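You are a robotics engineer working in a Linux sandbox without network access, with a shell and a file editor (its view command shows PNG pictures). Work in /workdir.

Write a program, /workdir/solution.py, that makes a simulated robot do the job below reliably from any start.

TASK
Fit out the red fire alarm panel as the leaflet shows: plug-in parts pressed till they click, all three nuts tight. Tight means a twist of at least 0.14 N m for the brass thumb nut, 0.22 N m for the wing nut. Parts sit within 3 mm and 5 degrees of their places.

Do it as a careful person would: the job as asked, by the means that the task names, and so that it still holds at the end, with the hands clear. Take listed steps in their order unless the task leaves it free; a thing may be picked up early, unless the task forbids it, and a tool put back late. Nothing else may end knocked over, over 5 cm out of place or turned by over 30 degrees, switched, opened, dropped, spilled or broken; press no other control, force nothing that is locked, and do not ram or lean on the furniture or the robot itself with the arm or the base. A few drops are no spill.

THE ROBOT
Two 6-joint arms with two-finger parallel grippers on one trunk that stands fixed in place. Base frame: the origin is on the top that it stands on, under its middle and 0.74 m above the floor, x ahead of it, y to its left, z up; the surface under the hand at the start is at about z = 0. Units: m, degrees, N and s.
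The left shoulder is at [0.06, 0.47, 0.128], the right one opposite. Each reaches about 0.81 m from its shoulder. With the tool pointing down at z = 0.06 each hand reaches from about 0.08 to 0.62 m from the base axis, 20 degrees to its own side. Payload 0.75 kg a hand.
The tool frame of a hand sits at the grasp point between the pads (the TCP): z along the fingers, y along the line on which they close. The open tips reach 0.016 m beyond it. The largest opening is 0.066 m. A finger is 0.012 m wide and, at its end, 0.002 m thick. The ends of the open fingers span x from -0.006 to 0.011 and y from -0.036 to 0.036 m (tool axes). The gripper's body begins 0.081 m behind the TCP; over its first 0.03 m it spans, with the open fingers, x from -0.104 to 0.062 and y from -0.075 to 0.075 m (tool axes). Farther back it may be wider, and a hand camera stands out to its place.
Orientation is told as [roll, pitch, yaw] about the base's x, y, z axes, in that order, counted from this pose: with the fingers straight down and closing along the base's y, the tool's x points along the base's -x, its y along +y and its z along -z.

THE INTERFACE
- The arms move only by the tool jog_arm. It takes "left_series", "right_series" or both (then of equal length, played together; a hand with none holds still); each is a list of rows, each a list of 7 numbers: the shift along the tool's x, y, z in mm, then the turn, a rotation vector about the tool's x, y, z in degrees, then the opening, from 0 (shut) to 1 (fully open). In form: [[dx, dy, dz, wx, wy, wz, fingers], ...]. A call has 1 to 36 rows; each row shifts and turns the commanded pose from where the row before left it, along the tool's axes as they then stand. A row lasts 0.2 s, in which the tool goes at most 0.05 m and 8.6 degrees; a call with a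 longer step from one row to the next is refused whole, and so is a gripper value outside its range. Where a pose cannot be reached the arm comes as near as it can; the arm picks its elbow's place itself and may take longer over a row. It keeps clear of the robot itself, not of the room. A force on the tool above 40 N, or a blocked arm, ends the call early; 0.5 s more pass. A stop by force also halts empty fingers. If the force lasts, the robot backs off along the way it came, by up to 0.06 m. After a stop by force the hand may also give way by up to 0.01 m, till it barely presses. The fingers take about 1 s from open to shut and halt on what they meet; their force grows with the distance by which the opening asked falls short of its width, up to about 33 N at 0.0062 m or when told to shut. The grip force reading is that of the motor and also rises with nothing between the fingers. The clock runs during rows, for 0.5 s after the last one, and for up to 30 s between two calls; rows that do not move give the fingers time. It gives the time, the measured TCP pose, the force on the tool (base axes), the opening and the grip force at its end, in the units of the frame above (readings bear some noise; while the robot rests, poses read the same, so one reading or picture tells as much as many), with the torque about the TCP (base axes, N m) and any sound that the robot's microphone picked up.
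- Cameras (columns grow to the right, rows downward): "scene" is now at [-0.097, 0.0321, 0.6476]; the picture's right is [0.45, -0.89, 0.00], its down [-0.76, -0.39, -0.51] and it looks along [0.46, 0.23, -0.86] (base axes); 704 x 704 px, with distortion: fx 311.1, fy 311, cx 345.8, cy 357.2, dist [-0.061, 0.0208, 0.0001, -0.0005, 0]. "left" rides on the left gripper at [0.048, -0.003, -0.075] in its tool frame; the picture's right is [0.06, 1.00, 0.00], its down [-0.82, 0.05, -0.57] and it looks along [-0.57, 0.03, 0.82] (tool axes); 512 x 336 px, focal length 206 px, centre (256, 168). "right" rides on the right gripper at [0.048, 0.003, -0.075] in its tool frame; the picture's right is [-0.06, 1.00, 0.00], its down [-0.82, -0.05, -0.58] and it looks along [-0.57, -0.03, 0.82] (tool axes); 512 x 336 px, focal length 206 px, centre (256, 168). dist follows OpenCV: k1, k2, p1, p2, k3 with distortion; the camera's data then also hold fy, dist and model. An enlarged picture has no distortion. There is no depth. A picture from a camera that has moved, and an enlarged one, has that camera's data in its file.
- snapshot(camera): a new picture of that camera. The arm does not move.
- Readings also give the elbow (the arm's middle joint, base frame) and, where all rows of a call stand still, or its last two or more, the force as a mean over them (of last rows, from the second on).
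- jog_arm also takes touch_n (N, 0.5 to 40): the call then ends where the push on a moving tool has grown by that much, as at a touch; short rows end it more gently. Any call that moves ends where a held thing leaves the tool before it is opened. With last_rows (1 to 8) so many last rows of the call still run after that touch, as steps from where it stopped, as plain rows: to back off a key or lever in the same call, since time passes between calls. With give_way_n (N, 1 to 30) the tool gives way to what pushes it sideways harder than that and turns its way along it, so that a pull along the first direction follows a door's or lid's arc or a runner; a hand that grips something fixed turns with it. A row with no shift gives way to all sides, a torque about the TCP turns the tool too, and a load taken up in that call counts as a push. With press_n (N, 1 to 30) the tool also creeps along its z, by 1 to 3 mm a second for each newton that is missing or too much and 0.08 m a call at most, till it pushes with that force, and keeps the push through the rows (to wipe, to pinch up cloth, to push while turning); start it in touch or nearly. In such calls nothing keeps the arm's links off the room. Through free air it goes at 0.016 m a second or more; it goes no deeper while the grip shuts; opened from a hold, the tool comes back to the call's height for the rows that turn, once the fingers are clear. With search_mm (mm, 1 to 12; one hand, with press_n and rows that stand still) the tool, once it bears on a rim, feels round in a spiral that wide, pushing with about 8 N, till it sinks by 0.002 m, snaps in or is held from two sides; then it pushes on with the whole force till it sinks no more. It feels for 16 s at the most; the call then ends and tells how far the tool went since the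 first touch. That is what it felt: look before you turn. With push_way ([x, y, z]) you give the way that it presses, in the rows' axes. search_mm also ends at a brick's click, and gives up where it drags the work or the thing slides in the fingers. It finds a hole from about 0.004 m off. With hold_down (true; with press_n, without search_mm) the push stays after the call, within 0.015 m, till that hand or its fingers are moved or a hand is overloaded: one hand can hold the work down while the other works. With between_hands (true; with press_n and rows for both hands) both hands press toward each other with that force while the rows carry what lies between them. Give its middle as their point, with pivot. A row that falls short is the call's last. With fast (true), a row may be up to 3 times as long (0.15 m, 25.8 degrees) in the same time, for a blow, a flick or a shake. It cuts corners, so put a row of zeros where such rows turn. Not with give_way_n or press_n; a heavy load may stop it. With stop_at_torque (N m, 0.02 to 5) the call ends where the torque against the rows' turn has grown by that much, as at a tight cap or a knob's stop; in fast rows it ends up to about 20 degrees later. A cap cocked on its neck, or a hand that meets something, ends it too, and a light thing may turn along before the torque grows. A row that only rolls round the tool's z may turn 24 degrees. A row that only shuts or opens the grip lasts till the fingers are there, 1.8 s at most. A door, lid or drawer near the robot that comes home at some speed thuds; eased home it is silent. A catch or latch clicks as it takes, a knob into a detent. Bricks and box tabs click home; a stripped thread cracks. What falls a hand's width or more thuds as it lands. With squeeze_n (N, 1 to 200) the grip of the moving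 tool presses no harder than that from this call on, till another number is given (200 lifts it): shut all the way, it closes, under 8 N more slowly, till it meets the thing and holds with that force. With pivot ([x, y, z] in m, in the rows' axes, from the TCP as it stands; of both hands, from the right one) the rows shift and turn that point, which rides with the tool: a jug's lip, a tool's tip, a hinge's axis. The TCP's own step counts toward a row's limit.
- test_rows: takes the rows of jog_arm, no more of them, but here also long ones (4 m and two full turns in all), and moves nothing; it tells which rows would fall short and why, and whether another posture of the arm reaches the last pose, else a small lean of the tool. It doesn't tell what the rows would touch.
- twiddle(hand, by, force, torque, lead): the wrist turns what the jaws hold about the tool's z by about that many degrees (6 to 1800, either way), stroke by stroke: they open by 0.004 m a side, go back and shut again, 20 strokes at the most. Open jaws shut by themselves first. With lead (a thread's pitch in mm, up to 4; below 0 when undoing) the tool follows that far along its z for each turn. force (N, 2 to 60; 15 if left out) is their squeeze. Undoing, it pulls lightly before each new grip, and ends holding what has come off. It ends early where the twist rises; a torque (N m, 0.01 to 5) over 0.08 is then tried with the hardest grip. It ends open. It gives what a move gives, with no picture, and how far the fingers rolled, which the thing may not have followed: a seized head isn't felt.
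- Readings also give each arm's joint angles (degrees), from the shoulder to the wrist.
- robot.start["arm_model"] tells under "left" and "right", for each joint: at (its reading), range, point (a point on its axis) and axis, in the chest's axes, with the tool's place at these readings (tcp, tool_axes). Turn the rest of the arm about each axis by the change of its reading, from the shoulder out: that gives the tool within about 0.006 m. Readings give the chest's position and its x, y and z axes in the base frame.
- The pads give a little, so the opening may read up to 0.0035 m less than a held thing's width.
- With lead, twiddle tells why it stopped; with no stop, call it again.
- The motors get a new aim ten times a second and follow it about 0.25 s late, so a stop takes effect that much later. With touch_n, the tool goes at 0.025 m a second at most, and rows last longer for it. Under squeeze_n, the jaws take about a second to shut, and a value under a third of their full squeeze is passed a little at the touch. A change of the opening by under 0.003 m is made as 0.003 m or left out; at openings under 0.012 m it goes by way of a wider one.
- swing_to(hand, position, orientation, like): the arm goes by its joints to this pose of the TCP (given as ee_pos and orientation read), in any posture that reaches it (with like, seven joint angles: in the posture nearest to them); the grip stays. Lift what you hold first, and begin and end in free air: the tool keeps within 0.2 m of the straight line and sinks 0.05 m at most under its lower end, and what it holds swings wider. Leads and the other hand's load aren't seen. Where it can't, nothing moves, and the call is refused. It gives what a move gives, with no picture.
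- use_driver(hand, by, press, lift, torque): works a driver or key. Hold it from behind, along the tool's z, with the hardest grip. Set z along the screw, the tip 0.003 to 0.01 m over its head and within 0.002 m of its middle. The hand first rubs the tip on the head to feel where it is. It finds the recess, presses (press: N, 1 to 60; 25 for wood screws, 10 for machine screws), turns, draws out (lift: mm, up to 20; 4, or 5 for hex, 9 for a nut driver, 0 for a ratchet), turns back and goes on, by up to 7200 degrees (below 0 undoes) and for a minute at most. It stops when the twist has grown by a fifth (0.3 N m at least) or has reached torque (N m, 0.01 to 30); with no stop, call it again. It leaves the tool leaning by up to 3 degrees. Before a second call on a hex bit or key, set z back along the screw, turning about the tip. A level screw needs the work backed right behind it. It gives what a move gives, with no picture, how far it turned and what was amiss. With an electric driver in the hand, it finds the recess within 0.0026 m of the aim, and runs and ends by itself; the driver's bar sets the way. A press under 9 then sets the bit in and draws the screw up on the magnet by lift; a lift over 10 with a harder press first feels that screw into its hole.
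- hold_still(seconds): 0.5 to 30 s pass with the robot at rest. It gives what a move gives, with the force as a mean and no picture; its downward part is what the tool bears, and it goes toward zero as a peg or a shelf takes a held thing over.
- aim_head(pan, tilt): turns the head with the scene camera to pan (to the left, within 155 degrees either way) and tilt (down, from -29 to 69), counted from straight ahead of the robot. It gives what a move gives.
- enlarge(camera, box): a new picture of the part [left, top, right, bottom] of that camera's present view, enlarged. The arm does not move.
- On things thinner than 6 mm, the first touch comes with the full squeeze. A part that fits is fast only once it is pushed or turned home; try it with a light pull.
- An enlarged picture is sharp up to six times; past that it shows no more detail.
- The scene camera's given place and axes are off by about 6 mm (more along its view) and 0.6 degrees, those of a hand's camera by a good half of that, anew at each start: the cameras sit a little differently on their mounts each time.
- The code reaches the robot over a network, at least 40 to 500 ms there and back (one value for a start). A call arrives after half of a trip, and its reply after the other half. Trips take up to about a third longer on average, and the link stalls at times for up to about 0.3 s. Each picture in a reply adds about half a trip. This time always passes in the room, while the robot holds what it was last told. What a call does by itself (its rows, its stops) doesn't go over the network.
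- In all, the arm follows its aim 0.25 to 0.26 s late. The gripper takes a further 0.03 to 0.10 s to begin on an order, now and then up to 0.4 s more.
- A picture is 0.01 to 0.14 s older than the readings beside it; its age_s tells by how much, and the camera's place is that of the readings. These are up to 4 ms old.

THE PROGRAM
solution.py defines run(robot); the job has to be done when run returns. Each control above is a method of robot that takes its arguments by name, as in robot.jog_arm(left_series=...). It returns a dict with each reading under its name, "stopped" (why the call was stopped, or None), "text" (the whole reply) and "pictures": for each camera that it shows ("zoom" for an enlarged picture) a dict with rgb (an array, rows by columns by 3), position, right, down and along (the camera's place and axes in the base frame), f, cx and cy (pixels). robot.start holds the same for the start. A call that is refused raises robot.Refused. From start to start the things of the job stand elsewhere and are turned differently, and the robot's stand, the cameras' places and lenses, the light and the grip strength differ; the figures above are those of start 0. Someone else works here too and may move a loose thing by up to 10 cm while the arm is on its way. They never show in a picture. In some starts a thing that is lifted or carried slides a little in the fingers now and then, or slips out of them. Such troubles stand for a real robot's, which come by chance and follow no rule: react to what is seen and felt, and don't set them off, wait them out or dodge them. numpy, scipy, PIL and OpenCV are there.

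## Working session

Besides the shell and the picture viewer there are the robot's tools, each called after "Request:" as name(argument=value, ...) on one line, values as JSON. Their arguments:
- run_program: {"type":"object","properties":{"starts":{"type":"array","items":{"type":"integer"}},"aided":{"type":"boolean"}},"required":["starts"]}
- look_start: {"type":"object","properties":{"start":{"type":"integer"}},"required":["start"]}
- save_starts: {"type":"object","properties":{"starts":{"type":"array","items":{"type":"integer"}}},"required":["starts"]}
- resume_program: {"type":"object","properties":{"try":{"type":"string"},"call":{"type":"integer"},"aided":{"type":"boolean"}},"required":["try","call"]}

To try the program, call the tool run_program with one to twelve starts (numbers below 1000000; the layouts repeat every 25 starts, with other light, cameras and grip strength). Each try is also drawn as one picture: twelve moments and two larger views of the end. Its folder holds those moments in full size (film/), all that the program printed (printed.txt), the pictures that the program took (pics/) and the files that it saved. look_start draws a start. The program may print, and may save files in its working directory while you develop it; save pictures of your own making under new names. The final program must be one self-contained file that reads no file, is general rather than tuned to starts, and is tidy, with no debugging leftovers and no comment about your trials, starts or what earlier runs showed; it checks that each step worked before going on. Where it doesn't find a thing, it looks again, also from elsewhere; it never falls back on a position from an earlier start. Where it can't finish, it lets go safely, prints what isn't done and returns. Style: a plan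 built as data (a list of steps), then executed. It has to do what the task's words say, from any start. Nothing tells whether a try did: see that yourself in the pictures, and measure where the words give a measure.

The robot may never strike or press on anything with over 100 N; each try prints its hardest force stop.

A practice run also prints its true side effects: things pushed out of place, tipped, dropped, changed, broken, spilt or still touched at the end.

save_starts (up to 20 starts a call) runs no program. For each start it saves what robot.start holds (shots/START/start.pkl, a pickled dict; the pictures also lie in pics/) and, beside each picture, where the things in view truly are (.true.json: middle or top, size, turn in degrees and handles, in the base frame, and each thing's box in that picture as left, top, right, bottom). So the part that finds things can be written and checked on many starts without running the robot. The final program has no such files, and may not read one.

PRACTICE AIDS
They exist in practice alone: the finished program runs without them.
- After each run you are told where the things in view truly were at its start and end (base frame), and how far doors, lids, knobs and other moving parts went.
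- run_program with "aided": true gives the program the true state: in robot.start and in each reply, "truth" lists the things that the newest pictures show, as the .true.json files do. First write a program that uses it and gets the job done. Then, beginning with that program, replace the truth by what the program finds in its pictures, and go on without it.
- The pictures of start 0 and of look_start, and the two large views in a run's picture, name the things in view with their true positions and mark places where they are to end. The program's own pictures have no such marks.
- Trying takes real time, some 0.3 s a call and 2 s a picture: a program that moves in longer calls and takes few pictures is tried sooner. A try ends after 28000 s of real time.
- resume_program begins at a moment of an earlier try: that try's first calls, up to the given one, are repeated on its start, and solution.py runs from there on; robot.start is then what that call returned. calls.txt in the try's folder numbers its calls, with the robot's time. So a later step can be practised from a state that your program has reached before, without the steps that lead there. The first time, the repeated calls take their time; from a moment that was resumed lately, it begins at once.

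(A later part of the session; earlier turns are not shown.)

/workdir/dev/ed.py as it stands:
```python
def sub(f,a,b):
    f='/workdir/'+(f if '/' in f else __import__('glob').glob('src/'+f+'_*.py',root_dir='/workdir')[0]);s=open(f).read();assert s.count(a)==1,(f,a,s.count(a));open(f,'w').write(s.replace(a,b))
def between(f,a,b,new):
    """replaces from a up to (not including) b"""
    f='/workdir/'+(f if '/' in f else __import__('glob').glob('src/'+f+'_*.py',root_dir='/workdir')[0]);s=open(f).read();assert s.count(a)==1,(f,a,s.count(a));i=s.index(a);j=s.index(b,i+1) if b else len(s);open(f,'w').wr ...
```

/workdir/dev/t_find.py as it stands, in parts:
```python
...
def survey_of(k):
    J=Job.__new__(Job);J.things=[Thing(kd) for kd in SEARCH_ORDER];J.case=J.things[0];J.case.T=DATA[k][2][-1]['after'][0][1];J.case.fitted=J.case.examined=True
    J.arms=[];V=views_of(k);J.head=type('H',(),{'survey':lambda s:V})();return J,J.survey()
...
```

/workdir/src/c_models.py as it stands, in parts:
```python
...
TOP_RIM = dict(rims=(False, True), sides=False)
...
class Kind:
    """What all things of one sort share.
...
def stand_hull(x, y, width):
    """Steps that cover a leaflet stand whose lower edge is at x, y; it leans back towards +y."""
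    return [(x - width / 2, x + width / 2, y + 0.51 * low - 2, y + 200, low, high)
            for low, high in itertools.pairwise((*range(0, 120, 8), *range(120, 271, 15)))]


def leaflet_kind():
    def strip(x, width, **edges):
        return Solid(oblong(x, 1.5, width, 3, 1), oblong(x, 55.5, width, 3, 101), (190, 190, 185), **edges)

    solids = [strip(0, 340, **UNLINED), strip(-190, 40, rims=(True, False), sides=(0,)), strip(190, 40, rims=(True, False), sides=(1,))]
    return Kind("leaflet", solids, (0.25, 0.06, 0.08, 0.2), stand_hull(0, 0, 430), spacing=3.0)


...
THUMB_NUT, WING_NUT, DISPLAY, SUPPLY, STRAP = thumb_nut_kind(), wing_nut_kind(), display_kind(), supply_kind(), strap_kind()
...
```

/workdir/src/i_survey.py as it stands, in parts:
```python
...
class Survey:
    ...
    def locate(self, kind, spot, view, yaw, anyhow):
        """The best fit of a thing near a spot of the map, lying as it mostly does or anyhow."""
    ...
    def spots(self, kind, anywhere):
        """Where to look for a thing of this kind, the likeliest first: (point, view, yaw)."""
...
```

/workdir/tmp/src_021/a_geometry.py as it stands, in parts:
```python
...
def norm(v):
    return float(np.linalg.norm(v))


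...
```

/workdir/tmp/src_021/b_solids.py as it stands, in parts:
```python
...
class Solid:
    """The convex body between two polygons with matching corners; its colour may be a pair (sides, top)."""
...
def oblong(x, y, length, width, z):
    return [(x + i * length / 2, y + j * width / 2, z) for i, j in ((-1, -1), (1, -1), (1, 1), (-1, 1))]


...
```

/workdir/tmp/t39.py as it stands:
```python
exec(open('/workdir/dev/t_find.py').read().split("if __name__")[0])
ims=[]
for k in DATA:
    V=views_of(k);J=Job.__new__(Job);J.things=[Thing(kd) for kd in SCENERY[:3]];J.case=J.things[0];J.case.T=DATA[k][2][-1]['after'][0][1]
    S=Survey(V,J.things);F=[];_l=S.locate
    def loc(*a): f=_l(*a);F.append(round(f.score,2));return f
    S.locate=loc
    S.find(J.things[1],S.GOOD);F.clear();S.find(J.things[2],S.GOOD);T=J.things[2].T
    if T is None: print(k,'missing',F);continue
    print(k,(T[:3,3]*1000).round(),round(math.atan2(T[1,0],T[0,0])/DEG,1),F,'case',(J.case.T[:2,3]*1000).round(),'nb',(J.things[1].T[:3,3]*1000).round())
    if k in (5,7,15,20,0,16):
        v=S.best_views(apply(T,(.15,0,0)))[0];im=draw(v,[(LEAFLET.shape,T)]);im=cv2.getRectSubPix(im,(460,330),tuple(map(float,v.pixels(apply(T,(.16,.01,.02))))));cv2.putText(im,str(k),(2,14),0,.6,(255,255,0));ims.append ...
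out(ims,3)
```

View /workdir/tmp/a.jpg

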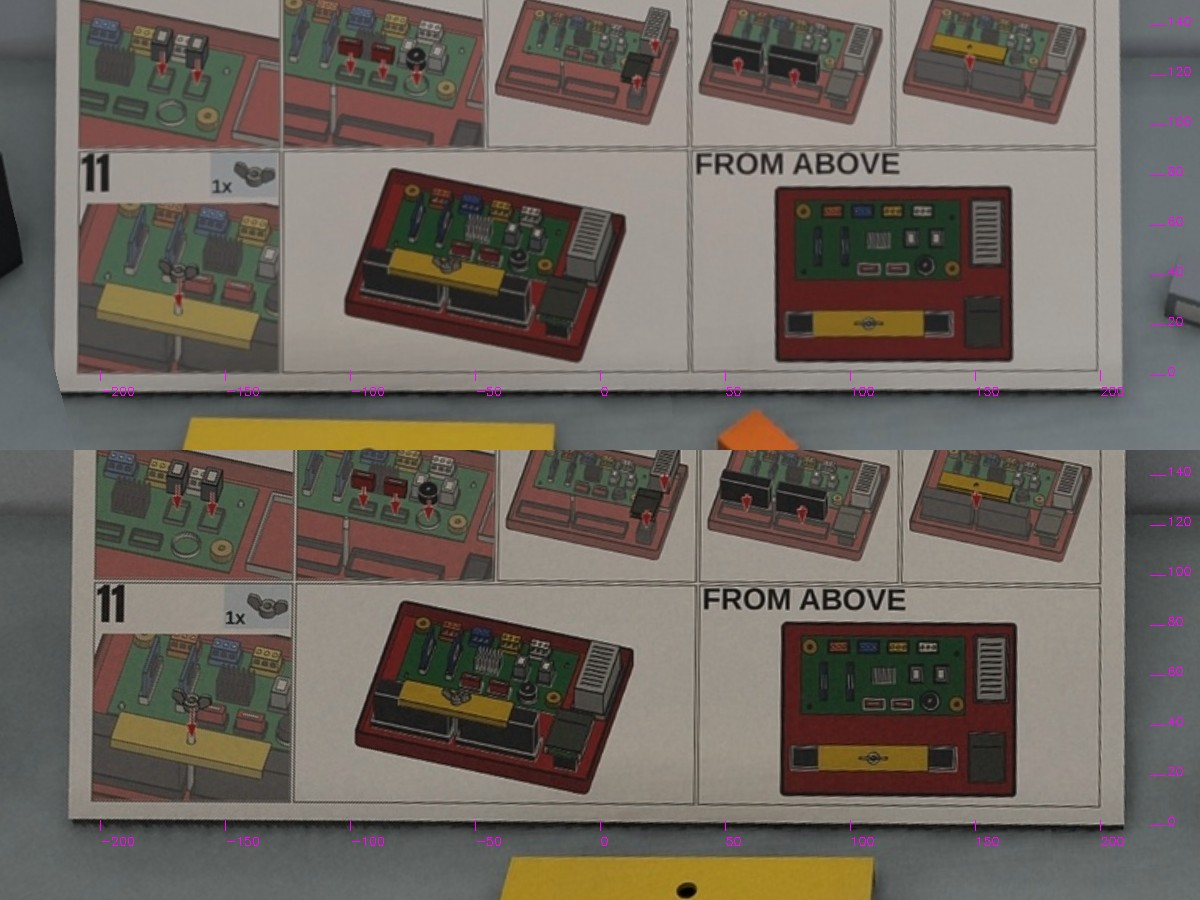

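```bash
cd /workdir && python3 - <<'E'
exec(open('dev/ed.py').read())
between('c','def leaflet_kind():','def neighbour_kind','''def leaflet_kind():
    """The lower part of the sheet, with its two pictures of the finished panel."""
    def strip(x, width, sides):
        return Solid(oblong(x, 1.5, width, 3, 1), oblong(x, 55.5, width, 3, 101), (190, 190, 185), rims=(True, False), sides=sides)

    solids = [strip(0, 340, False), strip(-190, 40, (0,)), strip(190, 40, (1,))]
    for picture in (((73, 12), (166.5, 12), (166.5, 81), (73, 81)), ((-97, 31), (-4, 11.5), (14, 69.5), (-79, 88.5))):
        solids.append(Solid(*([(u, 0.475 * v + y, 0.88 * v + 1) for u, v in picture] for y in (1, -0.2)), (100, 30, 30), **TOP_RIM))
    return Kind("leaflet", solids, (0.25, 0.06, 0.08, 0.2), stand_hull(0, 0, 430), spacing=3.0)


''')
E
python3 tmp/t39.py
```

```text
0 [541. 299.   0.] -90.2 [0.77] case [337. 295.] nb [ 412. -252.   -1.]
1 [538.  31.   3.] -89.0 [0.78] case [350.  31.] nb [ 414. -502.    0.]
2 [546. 192.   1.] -87.5 [0.67] case [337. 189.] nb [ 419. -355.   -1.]
3 [549. 124.   1.] -90.9 [0.81] case [351. 128.] nb [ 410. -408.   -0.]
4 [548. -13.   3.] -89.7 [0.68] case [354. -23.] nb [ 414. -562.    0.]
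5 [542. -17.  -0.] -89.8 [0.72] case [345.  -4.] nb [ 418. -550.    1.]
6 [537. -17.   3.] -89.1 [0.71] case [349. -18.] nb [ 419. -551.    1.]
7 [536. 281.   1.] -89.1 [0.72] case [336. 286.] nb [ 412. -254.   -1.]
8 [537. 185.  -0.] -89.3 [0.78] case [206. 197.] nb [ 413. -351.   -1.]
9 [540. 285.   0.] -89.1 [0.72] case [335. 289.] nb [ 414. -251.   -1.]
10 [541. -22.   3.] -89.8 [0.8] case [337. -11.] nb [ 413. -558.    1.]
11 [534.  33.   3.] -89.1 [0.81] case [346.  33.] nb [ 414. -502.    0.]
13 [548.  41.   2.] -89.2 [0.71] case [352.  29.] nb [ 419. -506.    0.]
14 [533. 142.   2.] -88.7 [0.72] case [239.  92.] nb [ 416. -397.   -0.]
15 [484.  33.   3.] -88.9 [0.8] case [296.  32.] nb [ 366. -499.    1.]
16 [543.  78.   2.] -88.9 [0.7] case [346.  81.] nb [ 417. -456.   -0.]
17 [546. -11.   4.] -87.9 [0.8] case [354. -19.] nb [ 417. -555.    1.]
18 [547. -30.   3.] -89.4 [0.78] case [350. -18.] nb [ 417. -553.    1.]
20 [540.  79.   2.] -89.1 [0.77] case [337.  88.] nb [ 414. -457.    0.]
21 [539. -21.   3.] -89.3 [0.77] case [347. -18.] nb [ 417. -554.    1.]
22 [492.  85.   2.] -88.6 [0.33, 0.2, 0.79] case [303.  84.] nb [ 370. -451.    0.]
23 [486.  28.   3.] -89.9 [0.32, 0.81] case [252.  25.] nb [ 360. -506.    1.]
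```

```bash
cd /workdir && python3 - <<'E'
exec(open('/workdir/dev/t_find.py').read().split("if __name__")[0])
k=20;J,S=survey_of(k)
for i,(s,v,y) in enumerate(itertools.islice(S.spots(WING_NUT,True),26)):
    f=S.locate(WING_NUT,s,v,y,True);print(i,(s[:2]*1000).round(),round(f.score,2),end='; ')
print()
print([(i,(s[:2]*1000).round().tolist()) for i,(s,v,y) in enumerate(itertools.islice(S.spots(WING_NUT,False),60)) if norm(s[:2]-(.475,-.14))<.035])
E
cat src/j_planning.py
```

```text
0 [368. 508.] 0.26; 1 [106. 628.] 0.32; 2 [226.  77.] 0.01; 3 [226.  59.] 0.0; 4 [223. 132.] 0.0; 5 [223. 104.] 0.0; 6 [427. 319.] 0.3; 7 [230. -50.] 0.24; 8 [226.  37.] 0.01; 9 [539. 378.] 0.27; 10 [226.  11.] 0.06; 11 [222. 157.] 0.04; 12 [576. 365.] 0.34; 13 [220. 197.] 0.11; 14 [213. 272.] 0.35; 15 [228. -10.] 0.02; 16 [190. 488.] 0.27; 17 [228. -34.] 0.31; 18 [216. -12.] 0.01; 19 [271. 251.] 0.0; 20 [138. 110.] 0.38; 21 [ 477. -149.] 0.6; 22 [ 530. -194.] 0.0; 23 [274. 269.] 0.33; 24 [181. 406.] 0.0; 25 [211. 294.] 0.32; 
[(8, [477.0, -149.0])]
# ---------------------------------------------------------------------------
# Planning: which hand takes a thing how, and where it is set down for a new grasp if one will not do.
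# ---------------------------------------------------------------------------

ROOM_BLOCKS = blocks(np.eye(4), spans([(-500, 1000, -1500, 1500, -100, 0), (735, 1000, -1500, 1500, 0, 1000),
                                       span(-30, 0, 140, 100, 60, 700)]))
EASY_LOW, EASY_HIGH = np.array([[-170, -100, 29, -125, 15, -168], [170, 68.5, 148, 125, 120, 168]]) * DEG
EASE = np.array([10, 6, 30, 70, 20, 25]) * DEG
UNEASE = np.array([1, 1, 3, 2, 1, 1])
MOST_TILT = 50 * DEG
HOVER = 0.04
SPARE_OPENING = 7
COST_OF_SETTING_DOWN, COST_OF_STANDING_A_CARD, COST_OF_PUTTING_BACK = 3.0, 5.0, 15.0
WIDE_BERTH, COST_OF_SHORTFALL = 0.03, 0.12 / MM
FOLDS = np.array([(-5, 100, 0, 85), (-33, 105, 0, 108)]) * DEG    # the middle joints of an arm that is drawn in
DETOURS = np.array([(-45, -20, 70, -40, 40, -160), (45, 25, 110, 40, 100, 160)]) * DEG
HAND_CORNERS = np.array([(0, 33, -20, 1000), (0, -33, -20, 1000), (-108, 0, -110, 1000)]) * MM
EYE = (0.048, 0, -0.075)    # about where a hand's camera is in the tool's frame


def obstacles(things):
    """A thing that is out of sight counts where it was last seen."""
    lost = [blocks(t.last_seen, t.kind.hull) for t in things if t.T is None and t.last_seen is not None]
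    return np.vstack([ROOM_BLOCKS, ROBOT_BLOCKS, *(thing.blocks for thing in placed(things)), *lost])


def opening_for(width):
    """How far the fingers open, in millimetres, to take or leave something so wide."""
    return min(max(width + SPARE_OPENING, 13), FULL_OPENING / MM)


def tilts(tools):
    return np.arccos(np.clip(-tools[..., 2, 2], -1, 1))


def ways_to_set_down(thing, askew):
    """Upright, or as it lies; one that cannot be stood up in one move may go on another face.

    A wing nut rights itself from a lean, and lies still only on its wings' ends."""
    kind, now = thing.kind, levelled(thing.T)
    lying = bool(now[2, 2] < 0.5)
    if kind is WING_NUT:
        return [UPRIGHT, turn(x=34 * DEG), ON_WINGS] + [thing.T] * (lying and askew)
    roundabout = lying and (now[2, 2] < -0.5 or all(abs(now[2, axis]) > 0.5 for axis, _, _ in kind.grips if axis < 2) and kind.turns < 3)
    return [UPRIGHT] + [now] * lying + [rest for rest in kind.rests if abs(rest[2, 2]) < 0.5 and roundabout]


def posture_cost(q):
    room = np.nan_to_num(np.minimum(q - EASY_LOW, EASY_HIGH - q), nan=-1)
    return np.where((room > 0).all(-1), np.maximum(1 - room / EASE, 0) ** 2 @ UNEASE, np.inf)


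def gap_to_base(arm, tools):
    """About how much nearer to its own base an arm would let its hand come."""
    points = tools[..., :3, :] @ HAND_CORNERS.T - np.r_[arm.shoulder[:2, 3], 0.02][:, None]
    return np.linalg.norm(points, axis=-2).min(-1) - 0.146


def pose_cost(arm, tools):
    """How ill these poses suit an arm; those near which it has come to grief count as worse."""
    gap = gap_to_base(arm, tools)
    cost = posture_cost(joint_angles(arm.shoulder, tools)) + np.where(gap > -0.012, 3 * np.maximum(1 - gap / 0.022, 0) ** 2, np.inf)
    return cost + sum(2.0 * (np.abs(tools - tool)[..., :3, :] * (1, 1, 1, 10) < 0.35).all((-1, -2)) for tool in arm.shunned)


def reach_cost(arm, tools):
    return pose_cost(arm, tools) + pose_cost(arm, raised(tools, HOVER)) + (tilts(tools) / MOST_TILT) ** 2


def crowding_cost(tools, widths, fixed, least=0.5 * MM, rises=(0, 0.015, HOVER)):
    """How near the hand comes to other things on its way down to these poses; what lies beneath it counts less."""
    beneath = (fixed[:, 3:5].min(1) > 0.045) & (fixed[:, 2] + fixed[:, 5] < 0.02)
    gap, lowest = np.zeros((2, len(tools)))
    for width in np.unique(widths):
        boxes, these = hand_boxes(width, opening_for(width)), widths == width
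        gap[these] = np.min([clearance(blocks(raised(tools[these], z), boxes), fixed[~beneath]) for z in rises], 0)
        lowest[these] = clearance(blocks(tools[these], boxes), fixed[beneath])
    free, gap = (gap > least) & (lowest > least - 0.5 * MM), np.minimum(gap, lowest + 3 * MM)
    return np.where(free, 2.5 * np.maximum(1 - gap / (5 * MM), 0) ** 2 + 0.5 * (1 - gap / FAR_ENOUGH), np.inf)


@functools.lru_cache(maxsize=None)
def grasps_of(kind):
    """The tool's poses in a thing's own frame, the widths gripped there, and the cost of each grasp.

    A card is best held so that the hand's camera sees its face."""
    rows, depths = [], {WING_NUT: (7, 4), CARD: (2.5, 1, -0.5, -2)}.get(kind, (2.5, 1, -0.5))
    for axis, width, spots in kind.grips:
        flips = (1, -1) if kind.turns == 1 or axis == 2 else (1,)
        for spot, angle, flip, depth in itertools.product(spots, range(0, 360, 15), flips, depths):
            y = flip * np.eye(3)[axis]
            z = rotation(y * angle * DEG) @ np.eye(3)[axis - 1]
            tool = pose(np.multiply(spot, MM), np.c_[np.cross(y, z), y, z])
            tool = tool @ shift(-PAD_MIDDLE, 0, depth * MM - TIP)
            edge_on = max(1 - abs(unit(apply(tool, EYE) - kind.middle)[0]) / 0.38, 0) if kind is CARD else 0
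            rows.append((tool, width, 0.15 * (4 - depth) + 1.5 * norm(spot[:2]) * MM / kind.size.max() + 5 * edge_on))
    tools, widths, costs = map(np.array, zip(*rows))
    own = blocks(np.eye(4), kind.hull)
    free = np.array([clearance(blocks(tool[None], hand_boxes(w + 1, opening_for(w))), own)[0] > 0 for tool, w in zip(tools, widths)])
    return tools[free], widths[free], costs[free]


def clear_spots(things, kind):
    """Spots where a thing can be set down, within reach of both hands and of each."""
    grid = np.array(list(itertools.product(np.arange(0.08, 0.5, 0.02), np.arange(-0.4, 0.41, 0.02), [0])))
    whole_case = [blocks(t.T, spans([span(0, 0, 300, 220, 0, 30)])) for t in placed(things) if t.kind is CASE]
    radius, fixed = norm(kind.size[:2]) / 2 + 4 * MM, np.vstack([obstacles(things), *whole_case])
    grid[:, 2] = [ground_at(things, point) for point in grid]
    probes = np.array([pose(point) for point in grid])
    rim = np.array(circle(0, 0, 2 * radius, 0, 8))
    level = [point[2] < 8 * MM and all(abs(ground_at(things, point + p) - point[2]) < MM for p in rim) for point in grid]
    cost = np.where(level, 0.0, np.inf)
    for weight, spare, low in ((np.inf, 0, 2), (2, 15, 8), (1, 35, 15), (0.5, 80, 45)):
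        side = 2 * (radius / MM + spare)
        cost += np.where(clearance(blocks(probes, spans([span(0, 0, side, side, low, 150)])), fixed) > 0, 0, weight)
    spots = []
    for wish in ((0.17, 0), (0.2, 0), (0.22, 0.15), (0.22, -0.15)):
        best = np.argmin(cost + np.linalg.norm((grid[:, :2] - wish) * (5, 20), axis=1))
        spots += [grid[best]] * bool(np.isfinite(cost[best]))
        cost[np.linalg.norm(grid - grid[best], axis=1) < 0.05] = np.inf
    return spots


class Route:
    """The cheapest chain of grasps that takes a thing from where it is to its seat or, with no seat, out of the way.

    With askew, it may begin with a grasp that is not square to the thing's faces and serves only to fetch it."""

    def __init__(self, arms, things, thing, seat=None, tilt_cost=0, askew=False):
        self.arms, self.thing, self.kind = arms, thing, thing.kind
        self.others = [t for t in things if t is not thing]
        self.fixed = obstacles(self.others)
        self.tools, self.widths, self.own_cost = grasps_of(self.kind)
        self.skewed = np.zeros(len(self.tools), bool)
        lying = shift(z=max(0, ground_at(self.others, thing.middle) - apply(thing.T, self.kind.corners)[:, 2].min())) @ thing.T
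        if self.kind is WING_NUT and lying[2, 2] < 0.5:
            self.add_grounded_grasps(lying)
        if thing.holder:
            self.add_grasps(inverse(thing.grasp)[None], [thing.width], [0], thing.askew)
        elif askew:
            self.add_skewed_grasps(lying)
        self.held = np.arange(len(self.tools)) < bool(thing.holder)
        self.least_gaps = np.where(self.held, -1.5 * MM, 0.5 * MM)
        self.seat, self.stations, self.station_costs = seat, [], np.zeros((0, len(arms), len(self.tools)))
        self.seat_costs = np.full((len(arms), len(self.tools)), np.inf)
        if thing.holder:
            self.first_costs = self.seat_costs.copy()
            self.first_costs[arms.index(thing.holder), 0] = 0
        else:
            self.first_costs, variants = self.site_costs(lying, as_found=True)
        if seat is not None:
            self.seat_costs = self.site_costs(seat)[0] + np.where(self.skewed, np.inf, tilt_cost * (tilts(self.tools) / (45 * DEG)) ** 2)
        self.solve()
        if self.cost > COST_OF_SETTING_DOWN + 1 + self.first_costs.min():
            self.add_stations()
        self.works = bool(np.isfinite(self.cost))
        self.arm, self.width, self.askew = arms[self.first[0]], self.widths[self.first[1]], self.skewed[self.first[1]]
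        if not thing.holder:
            self.grasp = inverse(self.kind.likenesses[variants[self.first]] @ self.tools[self.first[1]])

    def add_grasps(self, tools, widths, costs, skewed):
        self.tools, self.widths, self.own_cost = np.vstack([tools, self.tools]), np.r_[widths, self.widths], np.r_[costs, self.own_cost]
        self.skewed = np.r_[np.full(len(tools), skewed), self.skewed]

    def add_skewed_grasps(self, T):
        """Adds grasps from every side that a hand can reach, with the fingertips clear of the ground."""
        angles = list(itertools.product(range(0, 360, 10), range(-48, 49, 8), (-24, -12, 0, 12, 24)))
        axes, corners = Rotation.from_euler("ZYX", angles, degrees=True).as_matrix() @ TOOL_DOWN, apply(T, self.kind.corners)
        for axis, _, spots in self.kind.grips:
            skews = np.arccos(np.minimum(np.abs(axes[:, :, 1] @ T[:3, axis]), 1)) * (self.kind.turns < 3 or axis == 2)
            for spot in apply(T, np.multiply(spots, MM)):
                tools = np.array([pose(spot, R) for R in axes]) @ shift(-PAD_MIDDLE, 0, 2.5 * MM - TIP)
                widths = 2 * np.ceil(np.abs(axes[:, :, 1] @ (corners - spot).T).max(1) / MM)
                slope, heel = np.abs(axes[:, 2, 1]) * (widths / 2 + 5.5) * MM, np.abs(axes[:, 2, 0]) * 5.5 * MM
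                tips = np.maximum(spot[2] - 2 * MM, corners[:, 2].min() + slope + heel + 1.5 * MM)
                tools[:, 2, 3] += tips - (spot[2] - 2 * MM)
                keep = (skews < 40 * DEG) & (widths < 58) & (tilts(tools) < MOST_TILT) & (tips + slope - heel < corners[:, 2].max() - 3 * MM)
                keep[keep] = np.isfinite(np.min([reach_cost(arm, tools[keep]) for arm in self.arms], 0))
                self.add_grasps(inverse(T) @ tools[keep], widths[keep], 2 + (skews[keep] / (15 * DEG)) ** 2, True)

    def add_grounded_grasps(self, T):
        """Adds grasps that take a lying wing nut however it has rolled, with a fingertip down on the ground."""
        across, ground, middle = unit(T[:3, 0] * (1, 1, 0.7)), apply(T, self.kind.corners)[:, 2].min(), apply(T, (0, 0, 0.011))
        for y, pitch in itertools.product((across, -across), np.arange(-48, 49, 8) * DEG):
            down = unit(y * y[2] - UP)
            z = rotation(y * pitch) @ down
            tool = pose(axes=np.c_[np.cross(y, z), y, z])
            toe = apply(tool, (PAD_MIDDLE + np.clip(-20 * tool[2, 0], -5.7, 6) * MM, 0, TIP))
            tool[:3, 3] = middle + down * (ground + (1.1 + 24.5 * abs(y[2])) * MM - middle[2]) / down[2] - toe
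            self.add_grasps((inverse(T) @ tool)[None], [35.5], [0.8 + abs(y[2]) * (4 + 30 * pitch ** 2)], False)

    def turning_cost(self, T):
        """A thing that is held askew cannot be turned over."""
        return np.where(self.skewed & (T[2, :3] @ self.thing.T[2, :3] < 0.8), np.inf, 0)

    def site_costs(self, T, as_found=False):
        """The cost of each grasp for each arm at a pose of the thing, and which of its likenesses that is for."""
        tools = (T @ self.kind.likenesses)[:, None] @ self.tools
        costs = np.full((len(self.arms), *tools.shape[:2]), np.inf)
        upright = tilts(tools) < (MOST_TILT if T[2, 3] < 0.07 else 80 * DEG) + 8 * DEG * self.held
        for cost, arm in zip(costs, self.arms):
            cost[upright] = reach_cost(arm, tools[upright])
            if as_found:
                cost[upright] += 0.15 * np.nan_to_num(np.abs(joint_angles(arm.shoulder, tools[upright]) - arm.joints)).max(1)
        usable = np.isfinite(costs).any(0)
        grasp = np.nonzero(usable)[1]
        costs[:, usable] += crowding_cost(tools[usable], self.widths[grasp], self.fixed, self.least_gaps[grasp])
        return costs.min(1) + self.own_cost + self.turning_cost(T), costs.argmin(1)

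    def add_stations(self):
        """Adds places to set the thing down; those that the route uses are then weighed with the things round them."""
        kind, tables, weighed, spots = self.kind, [], set(), clear_spots(self.others, self.kind)
        for rest in ways_to_set_down(self.thing, bool(self.skewed.any())):
            lying = kind.resting(rest, 0, 0, 0)
            tools = (lying @ kind.likenesses)[:, None] @ self.tools
            variant, grasp = np.nonzero(tilts(tools) < MOST_TILT + 8 * DEG * self.held)
            low = crowding_cost(tools[variant, grasp], self.widths[grasp], ROOM_BLOCKS[:1], self.least_gaps[grasp], (0,))
            low += COST_OF_STANDING_A_CARD / 2 * (kind is CARD and lying[2, 2] > 0.5)
            variant, grasp, low = (a[np.isfinite(low)] for a in (variant, grasp, low))
            for spot, yaw in itertools.product(spots, range(0, 360 // (kind.turns if rest is UPRIGHT else 1), 30)):
                place = pose(spot) @ turn(z=yaw * DEG)
                table = np.full(self.seat_costs.shape, np.inf)
                for row, arm in zip(table, self.arms):
                    np.minimum.at(row, grasp, reach_cost(arm, place @ tools[variant, grasp]) + low)
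                self.stations.append(place @ lying)
                tables.append(table + self.own_cost + self.turning_cost(lying))
        if self.thing.holder and self.seat is None:
            weighed.add(len(tables))
            self.stations.append(self.as_taken())
            tables.append(self.first_costs + COST_OF_PUTTING_BACK)
        self.station_costs = np.array(tables).reshape(-1, *self.seat_costs.shape)
        for _ in range(40):
            unweighed = set(self.solve()) - weighed
            if not unweighed:
                break
            for i in unweighed:
                self.station_costs[i] = np.maximum(self.station_costs[i], self.site_costs(self.stations[i])[0])
            weighed |= unweighed

    def as_taken(self):
        """The held thing's pose with the hand back where it took it up."""
        T = self.thing.T @ inverse(self.thing.gripped) @ self.thing.grasp
        before, now = (apply(at, self.kind.corners)[:, 2].min() for at in (self.thing.T, T))
        return shift(z=max(before - now, 0)) @ T

    def solve(self):
        """Works back from the seat; gives the numbers of the stations on the best route."""
        holding, levels = self.seat_costs, []
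        for _ in range(0 if not self.stations else 1 if self.seat is None else 2):
            onward = (self.station_costs + (0 if self.seat is None else holding)).reshape(len(self.stations), -1)
            via = self.station_costs + (onward.min(1) + COST_OF_SETTING_DOWN)[:, None, None]
            levels.append((np.where(via.min(0) < self.seat_costs, via.argmin(0), -1), onward.argmin(1)))
            holding = np.minimum(self.seat_costs, via.min(0))
        total = self.first_costs + holding
        self.cost, self.first = total.min(), np.unravel_index(total.argmin(), total.shape)
        state, used = self.first, []
        for choice, onward in reversed(levels):
            if choice[state] < 0:
                break
            used.append(choice[state])
            state = np.unravel_index(onward[used[-1]], total.shape)
        self.station = self.stations[used[0]] if used else None
        return used

    def next_pose(self):
        """Where the held thing goes next, turned as suits the hand best."""
        T = self.seat if self.station is None else self.station
        return T @ self.kind.likenesses[self.site_costs(T)[1][self.first]]


class Wrench:
    """The arm that turns a nut on its stud from above, and the first and last angles of its wrist."""

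    def __init__(self, arms, others, nut):
        self.nut, (self.width, height, inset) = nut, (15, 3.2, 1.5) if nut.kind is WING_NUT else (20, 7.2, 0.7)
        self.grasp, self.sweep = pose((0, 0, height * MM + TIP), TOOL_DOWN) @ shift(-inset * MM), round(nut.kind.size[0] / MM)
        choices, angles = [], np.linspace(EASY_LOW[5], EASY_HIGH[5], 23) * 0.98
        for arm in arms:
            q = joint_angles(arm.shoulder, nut.T @ self.grasp)
            ease = reach_cost(arm, nut.T @ self.grasp @ turn(z=-q[5])) if np.isfinite(q).all() else np.inf
            if np.isfinite(ease):
                tools = np.array([nut.T @ self.grasp @ turn(z=a - q[5]) for a in angles])
                free = np.isfinite(crowding_cost(tools, np.full(len(tools), self.sweep), obstacles(others), MM, (0,)))
                runs = [[a for a, _ in run] for clear, run in itertools.groupby(zip(angles, free), lambda p: p[1]) if clear]
                choices += [(ease - 0.2 * len(run), arm, run[0], run[-1]) for run in runs if run[-1] - run[0] > 2.2 * math.pi / nut.kind.turns]
        if not choices:
            raise Trouble(f"the {nut.kind.name} cannot be turned")
        _, self.arm, self.first, self.last = min(choices, key=lambda c: c[0])

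    def start(self):
        """The tool's pose at which the next stroke begins."""
        wrist = joint_angles(self.arm.shoulder, self.nut.T @ self.grasp)[5]
        begin = self.first + (wrist - self.first) % (2 * math.pi / self.nut.kind.turns)
        return self.nut.T @ turn(z=wrist - begin) @ self.grasp


def fingertip_on(arms, others, thing):
    """The arm with which shut fingers can bear on the middle of a seated thing's top, and its tool in the thing's frame."""
    top = thing.T @ shift(z=thing.kind.size[2])
    tools = np.array([top @ turn(z=yaw * DEG) @ turn(y=pitch * DEG) @ pose(axes=TOOL_DOWN) @ shift(-PAD_MIDDLE, 0, -TIP)
                      for yaw in range(0, 360, 15) for pitch in (0, -10, 10, -20, 20, -30, 30)])
    costs = np.array([reach_cost(arm, tools) for arm in arms]) + 10 * tilts(tools) ** 2
    costs += crowding_cost(tools, np.zeros(len(tools), int), obstacles(others))
    if not np.isfinite(costs.min()):
        raise Trouble(f"the {thing.kind.name} cannot be pressed")
    arm, tool = np.unravel_index(costs.argmin(), costs.shape)
    return arms[arm], inverse(thing.T) @ tools[tool]


def overlook(arm, point, things):
    """A pose of the tool from which its camera sees the bench round a point from above, or None."""
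    tools = np.array([pose(point) @ turn(z=yaw * DEG) @ turn(y=pitch * DEG) @ pose(axes=TOOL_DOWN) @ shift(z=-0.19)
                      for yaw in range(0, 360, 15) for pitch in (-30, -15, 0, 15, 30)])
    cost = pose_cost(arm, tools) + 2 * tilts(tools) + np.abs(tools[:, 0, 1])
    cost[clearance(blocks(tools, hand_boxes(0, 66) + np.r_[0, 0, 0, [0.015] * 3]), obstacles(things)) < 6 * MM] = np.inf
    return tools[cost.argmin()] if np.isfinite(cost.min()) else None


def outlooks(arm, case):
    """Many different joints at which a hand, high over the bench, has the case in view; from afar if it must be."""
    for slant, farthest in ((45, 400), (65, 480), (75, 600), (80, 750)):
        tools, low, high = [], (-180, -35, -40, -50, -30, 220), (180, slant, 40, 50, 30, farthest)
        for yaw, pitch, roll, x, y, away in np.random.default_rng(0).uniform(low, high, (4000, 6)):
            R = turn(z=yaw * DEG) @ turn(y=pitch * DEG) @ turn(x=roll * DEG) @ pose(axes=TOOL_DOWN)
            tools.append(pose(apply(case, np.array([x, y, 20]) * MM)) @ R @ pose(-arm.mount[:3, 3] - away * MM * np.array([-0.28, 0, 0.96])))
        tools = np.array(tools)
        tools = tools[pose_cost(arm, tools) < 1]
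        hands = blocks(tools, hand_boxes(0, 66))
        low, high = (hands[..., :3] - extents(hands)).min(1), (hands[..., :3] + extents(hands)).max(1)
        tools = tools[(low[:, 2] > 0.125) & (low[:, 0] > 0.08) & (high[:, 0] < 0.5)]
        if len(tools) > 30:
            break
    return list(joint_angles(arm.shoulder, tools[:150]))


def viewpoint(arm, thing, others, near):
    """A pose of the tool, not far from some joints, from which its camera sees a thing's telling faces aslant."""
    tools = []
    for yaw, pitch, slant, away in itertools.product(range(0, 360, 15), (-45, -25, 0, 25), (18, 38), (0.15, 0.2)):
        R = turn(z=yaw * DEG) @ turn(y=pitch * DEG) @ pose(axes=TOOL_DOWN)
        sight = np.array([-math.sin(slant * DEG), 0, math.cos(slant * DEG)])
        tools.append(pose(thing.middle) @ R @ pose(-arm.mount[:3, 3] - (away + thing.kind.size.max() / 3) * sight))
    tools = np.array(tools)
    eyes, q = (tools @ arm.mount)[:, :3, 3], joint_angles(arm.shoulder, tools)
    sights = unit(thing.middle - eyes)
    faces = thing.T[:3, :1] if thing.kind is CARD else thing.T[:3, thing.kind.turns:3] if thing.kind.marked and thing.kind.turns < 3 else UP[:, None]
    telling = np.abs(sights @ faces).min(1)
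    cost = pose_cost(arm, tools) + 0.3 * np.nan_to_num(np.abs(q - near)).max(1) + 8 * np.linalg.norm(eyes - thing.middle, axis=1)
    cost += 8 * np.maximum(0.55 - telling, 0) + 3 * np.abs(sights[:, 2] + 0.8)
    roomy = hand_boxes(0, 66) + np.r_[0, 0, 0, [0.01] * 3]
    order = np.argsort(cost)[:min(60, np.isfinite(cost).sum())]
    order = order[clearance(blocks(tools[order], roomy), obstacles([thing, *others])) > 6 * MM][:15]
    if not len(order):
        raise Trouble(f"the {thing.kind.name} cannot be looked at")
    spots = apply(thing.T, thing.kind.middle + 0.35 * thing.kind.size * list(itertools.product((-1, 0, 1), repeat=3)))
    for i in order:
        view = View(arm.lens, tools[i] @ arm.mount)
        cost[i] += 6 * np.mean(view.cast(view.pixels(spots), bodies_near(others, thing.middle))[0] < view.depth(spots))
    return tools[order[cost[order].argmin()]]


def carried_blocks(arm, jaws, load):
    """The room that a hand needs, with what it holds, while its fingers go to an opening."""
    own = blocks(np.eye(4), hand_boxes(*sorted(round(width / MM) for width in (jaws, arm.opening))))
    return own if load is None else np.vstack([own, blocks(load.grasp, load.kind.hull)])


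def moved(own, T):
    return np.c_[apply(T, own[:, :3]), own[:, 3:6], (T[:3, :3] @ own[:, 6:].reshape(-1, 3, 3)).reshape(-1, 9)]


def headroom(arm, T, own, fixed):
    """The least rise over a pose at which the hand has room all round."""
    rises = np.arange(0, 0.125, 0.008)
    tools = np.array([shift(z=z) @ T for z in rises])
    within_reach = np.logical_and.accumulate(np.isfinite(posture_cost(joint_angles(arm.shoulder, tools))) | (rises == 0))
    gap = clearance(np.array([moved(own, tool) for tool in tools[within_reach]]), fixed)
    return rises[np.argmax(np.minimum(gap, 11 * MM) - 0.04 * rises[within_reach])]


def travel_path(arm, goal, own, fixed):
    """Joints that take the hand clear of everything to the goal; the farther from both ends, the wider the berth it keeps."""
    def room(joints):
        tools = np.array([tool_pose(arm.shoulder, q) for q in joints])
        return tools[:, :3, 3], np.minimum(clearance(np.array([moved(own, T) for T in tools]), fixed, WIDE_BERTH), gap_to_base(arm, tools) - 0.01)

    def ways_out(q):
        T = tool_pose(arm.shoulder, q)
        lowest, inward = corners_of(moved(own, T))[..., 2].min(), (arm.shoulder[:3, 3] - T[:3, 3]) * (1, 1, 0)
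        easier = unit(inward) * np.sign(norm(inward) - 0.3)
        poses = [pose(back * easier + max(height - lowest, 0.01) * UP) @ T for height in (0.07, 0.12, 0.17) for back in (0, 0.03, 0.08)]
        above = [p for p in joint_angles(arm.shoulder, np.array(poses)) if np.isfinite(posture_cost(p))]
        above.append(q + np.array([0, -1, 0, 0, 1, 0]) * max(0.12 - lowest, 0.02) / 0.5)
        onward = [(p, np.r_[p[0], fold, p[5]]) for p in above for fold in FOLDS]
        onward += [(p, p * (0.75, 1, 1, 1, 1, 1)) for p in [q, *above[::3]] if abs(q[0]) > 50 * DEG]
        return [[q], *([q, p] for p in above), *([q, p, r] if p is not q else [q, r] for p, r in onward)]

    @functools.lru_cache(maxsize=None)
    def shortfall(a, b):
        places, gaps_along = room(np.linspace(a, b, 2 + int(np.abs(np.subtract(b, a) * (20, 20, 15, 8, 8, 5)).max())))
        wanted = np.minimum((end_gaps + 0.2 * np.linalg.norm(places[:, None] - ends, axis=2)).min(1), WIDE_BERTH)
        return np.inf if (gaps_along < np.minimum(wanted, 9 * MM) - 5 * MM).any() else max((wanted - gaps_along).max() - MM, 0)

    def length(stops):
        return sum(0.15 + np.abs((b - a) * (1.5, 3, 2, 1, 1, 1)).max() for a, b in itertools.pairwise(stops))

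    def ways():
        outs, backs = ways_out(arm.joints), ways_out(goal)
        yield from sorted(((out, back) for out in outs for back in backs), key=lambda way: length(way[0] + way[1][::-1]))
        for via in np.random.default_rng().uniform(*DETOURS, (150, 6)):
            via[0] += (arm.joints[0] + goal[0]) / 2
            yield from ((out + [via], back) for out in outs[:4] for back in backs[:4] if best is None)

    (ends, end_gaps), best, least = room([arm.joints, goal]), None, np.inf
    for out, back in ways():
        stops = out + back[::-1]
        legs = [*itertools.pairwise(out), *itertools.pairwise(back), (out[-1], back[-1])]
        costs = (length(stops) + COST_OF_SHORTFALL * shortfall(tuple(a), tuple(b)) for a, b in legs)
        if length(stops) < least and len(costs := list(itertools.takewhile(lambda cost: cost < least, costs))) == len(legs):
            best, least = stops, max(costs)
    if best is None:
        raise Trouble(f"no clear way for the {arm.side} arm")
    return [q for a, b in itertools.pairwise(best) for q in [*arm.sweep(b, a), b]]
```

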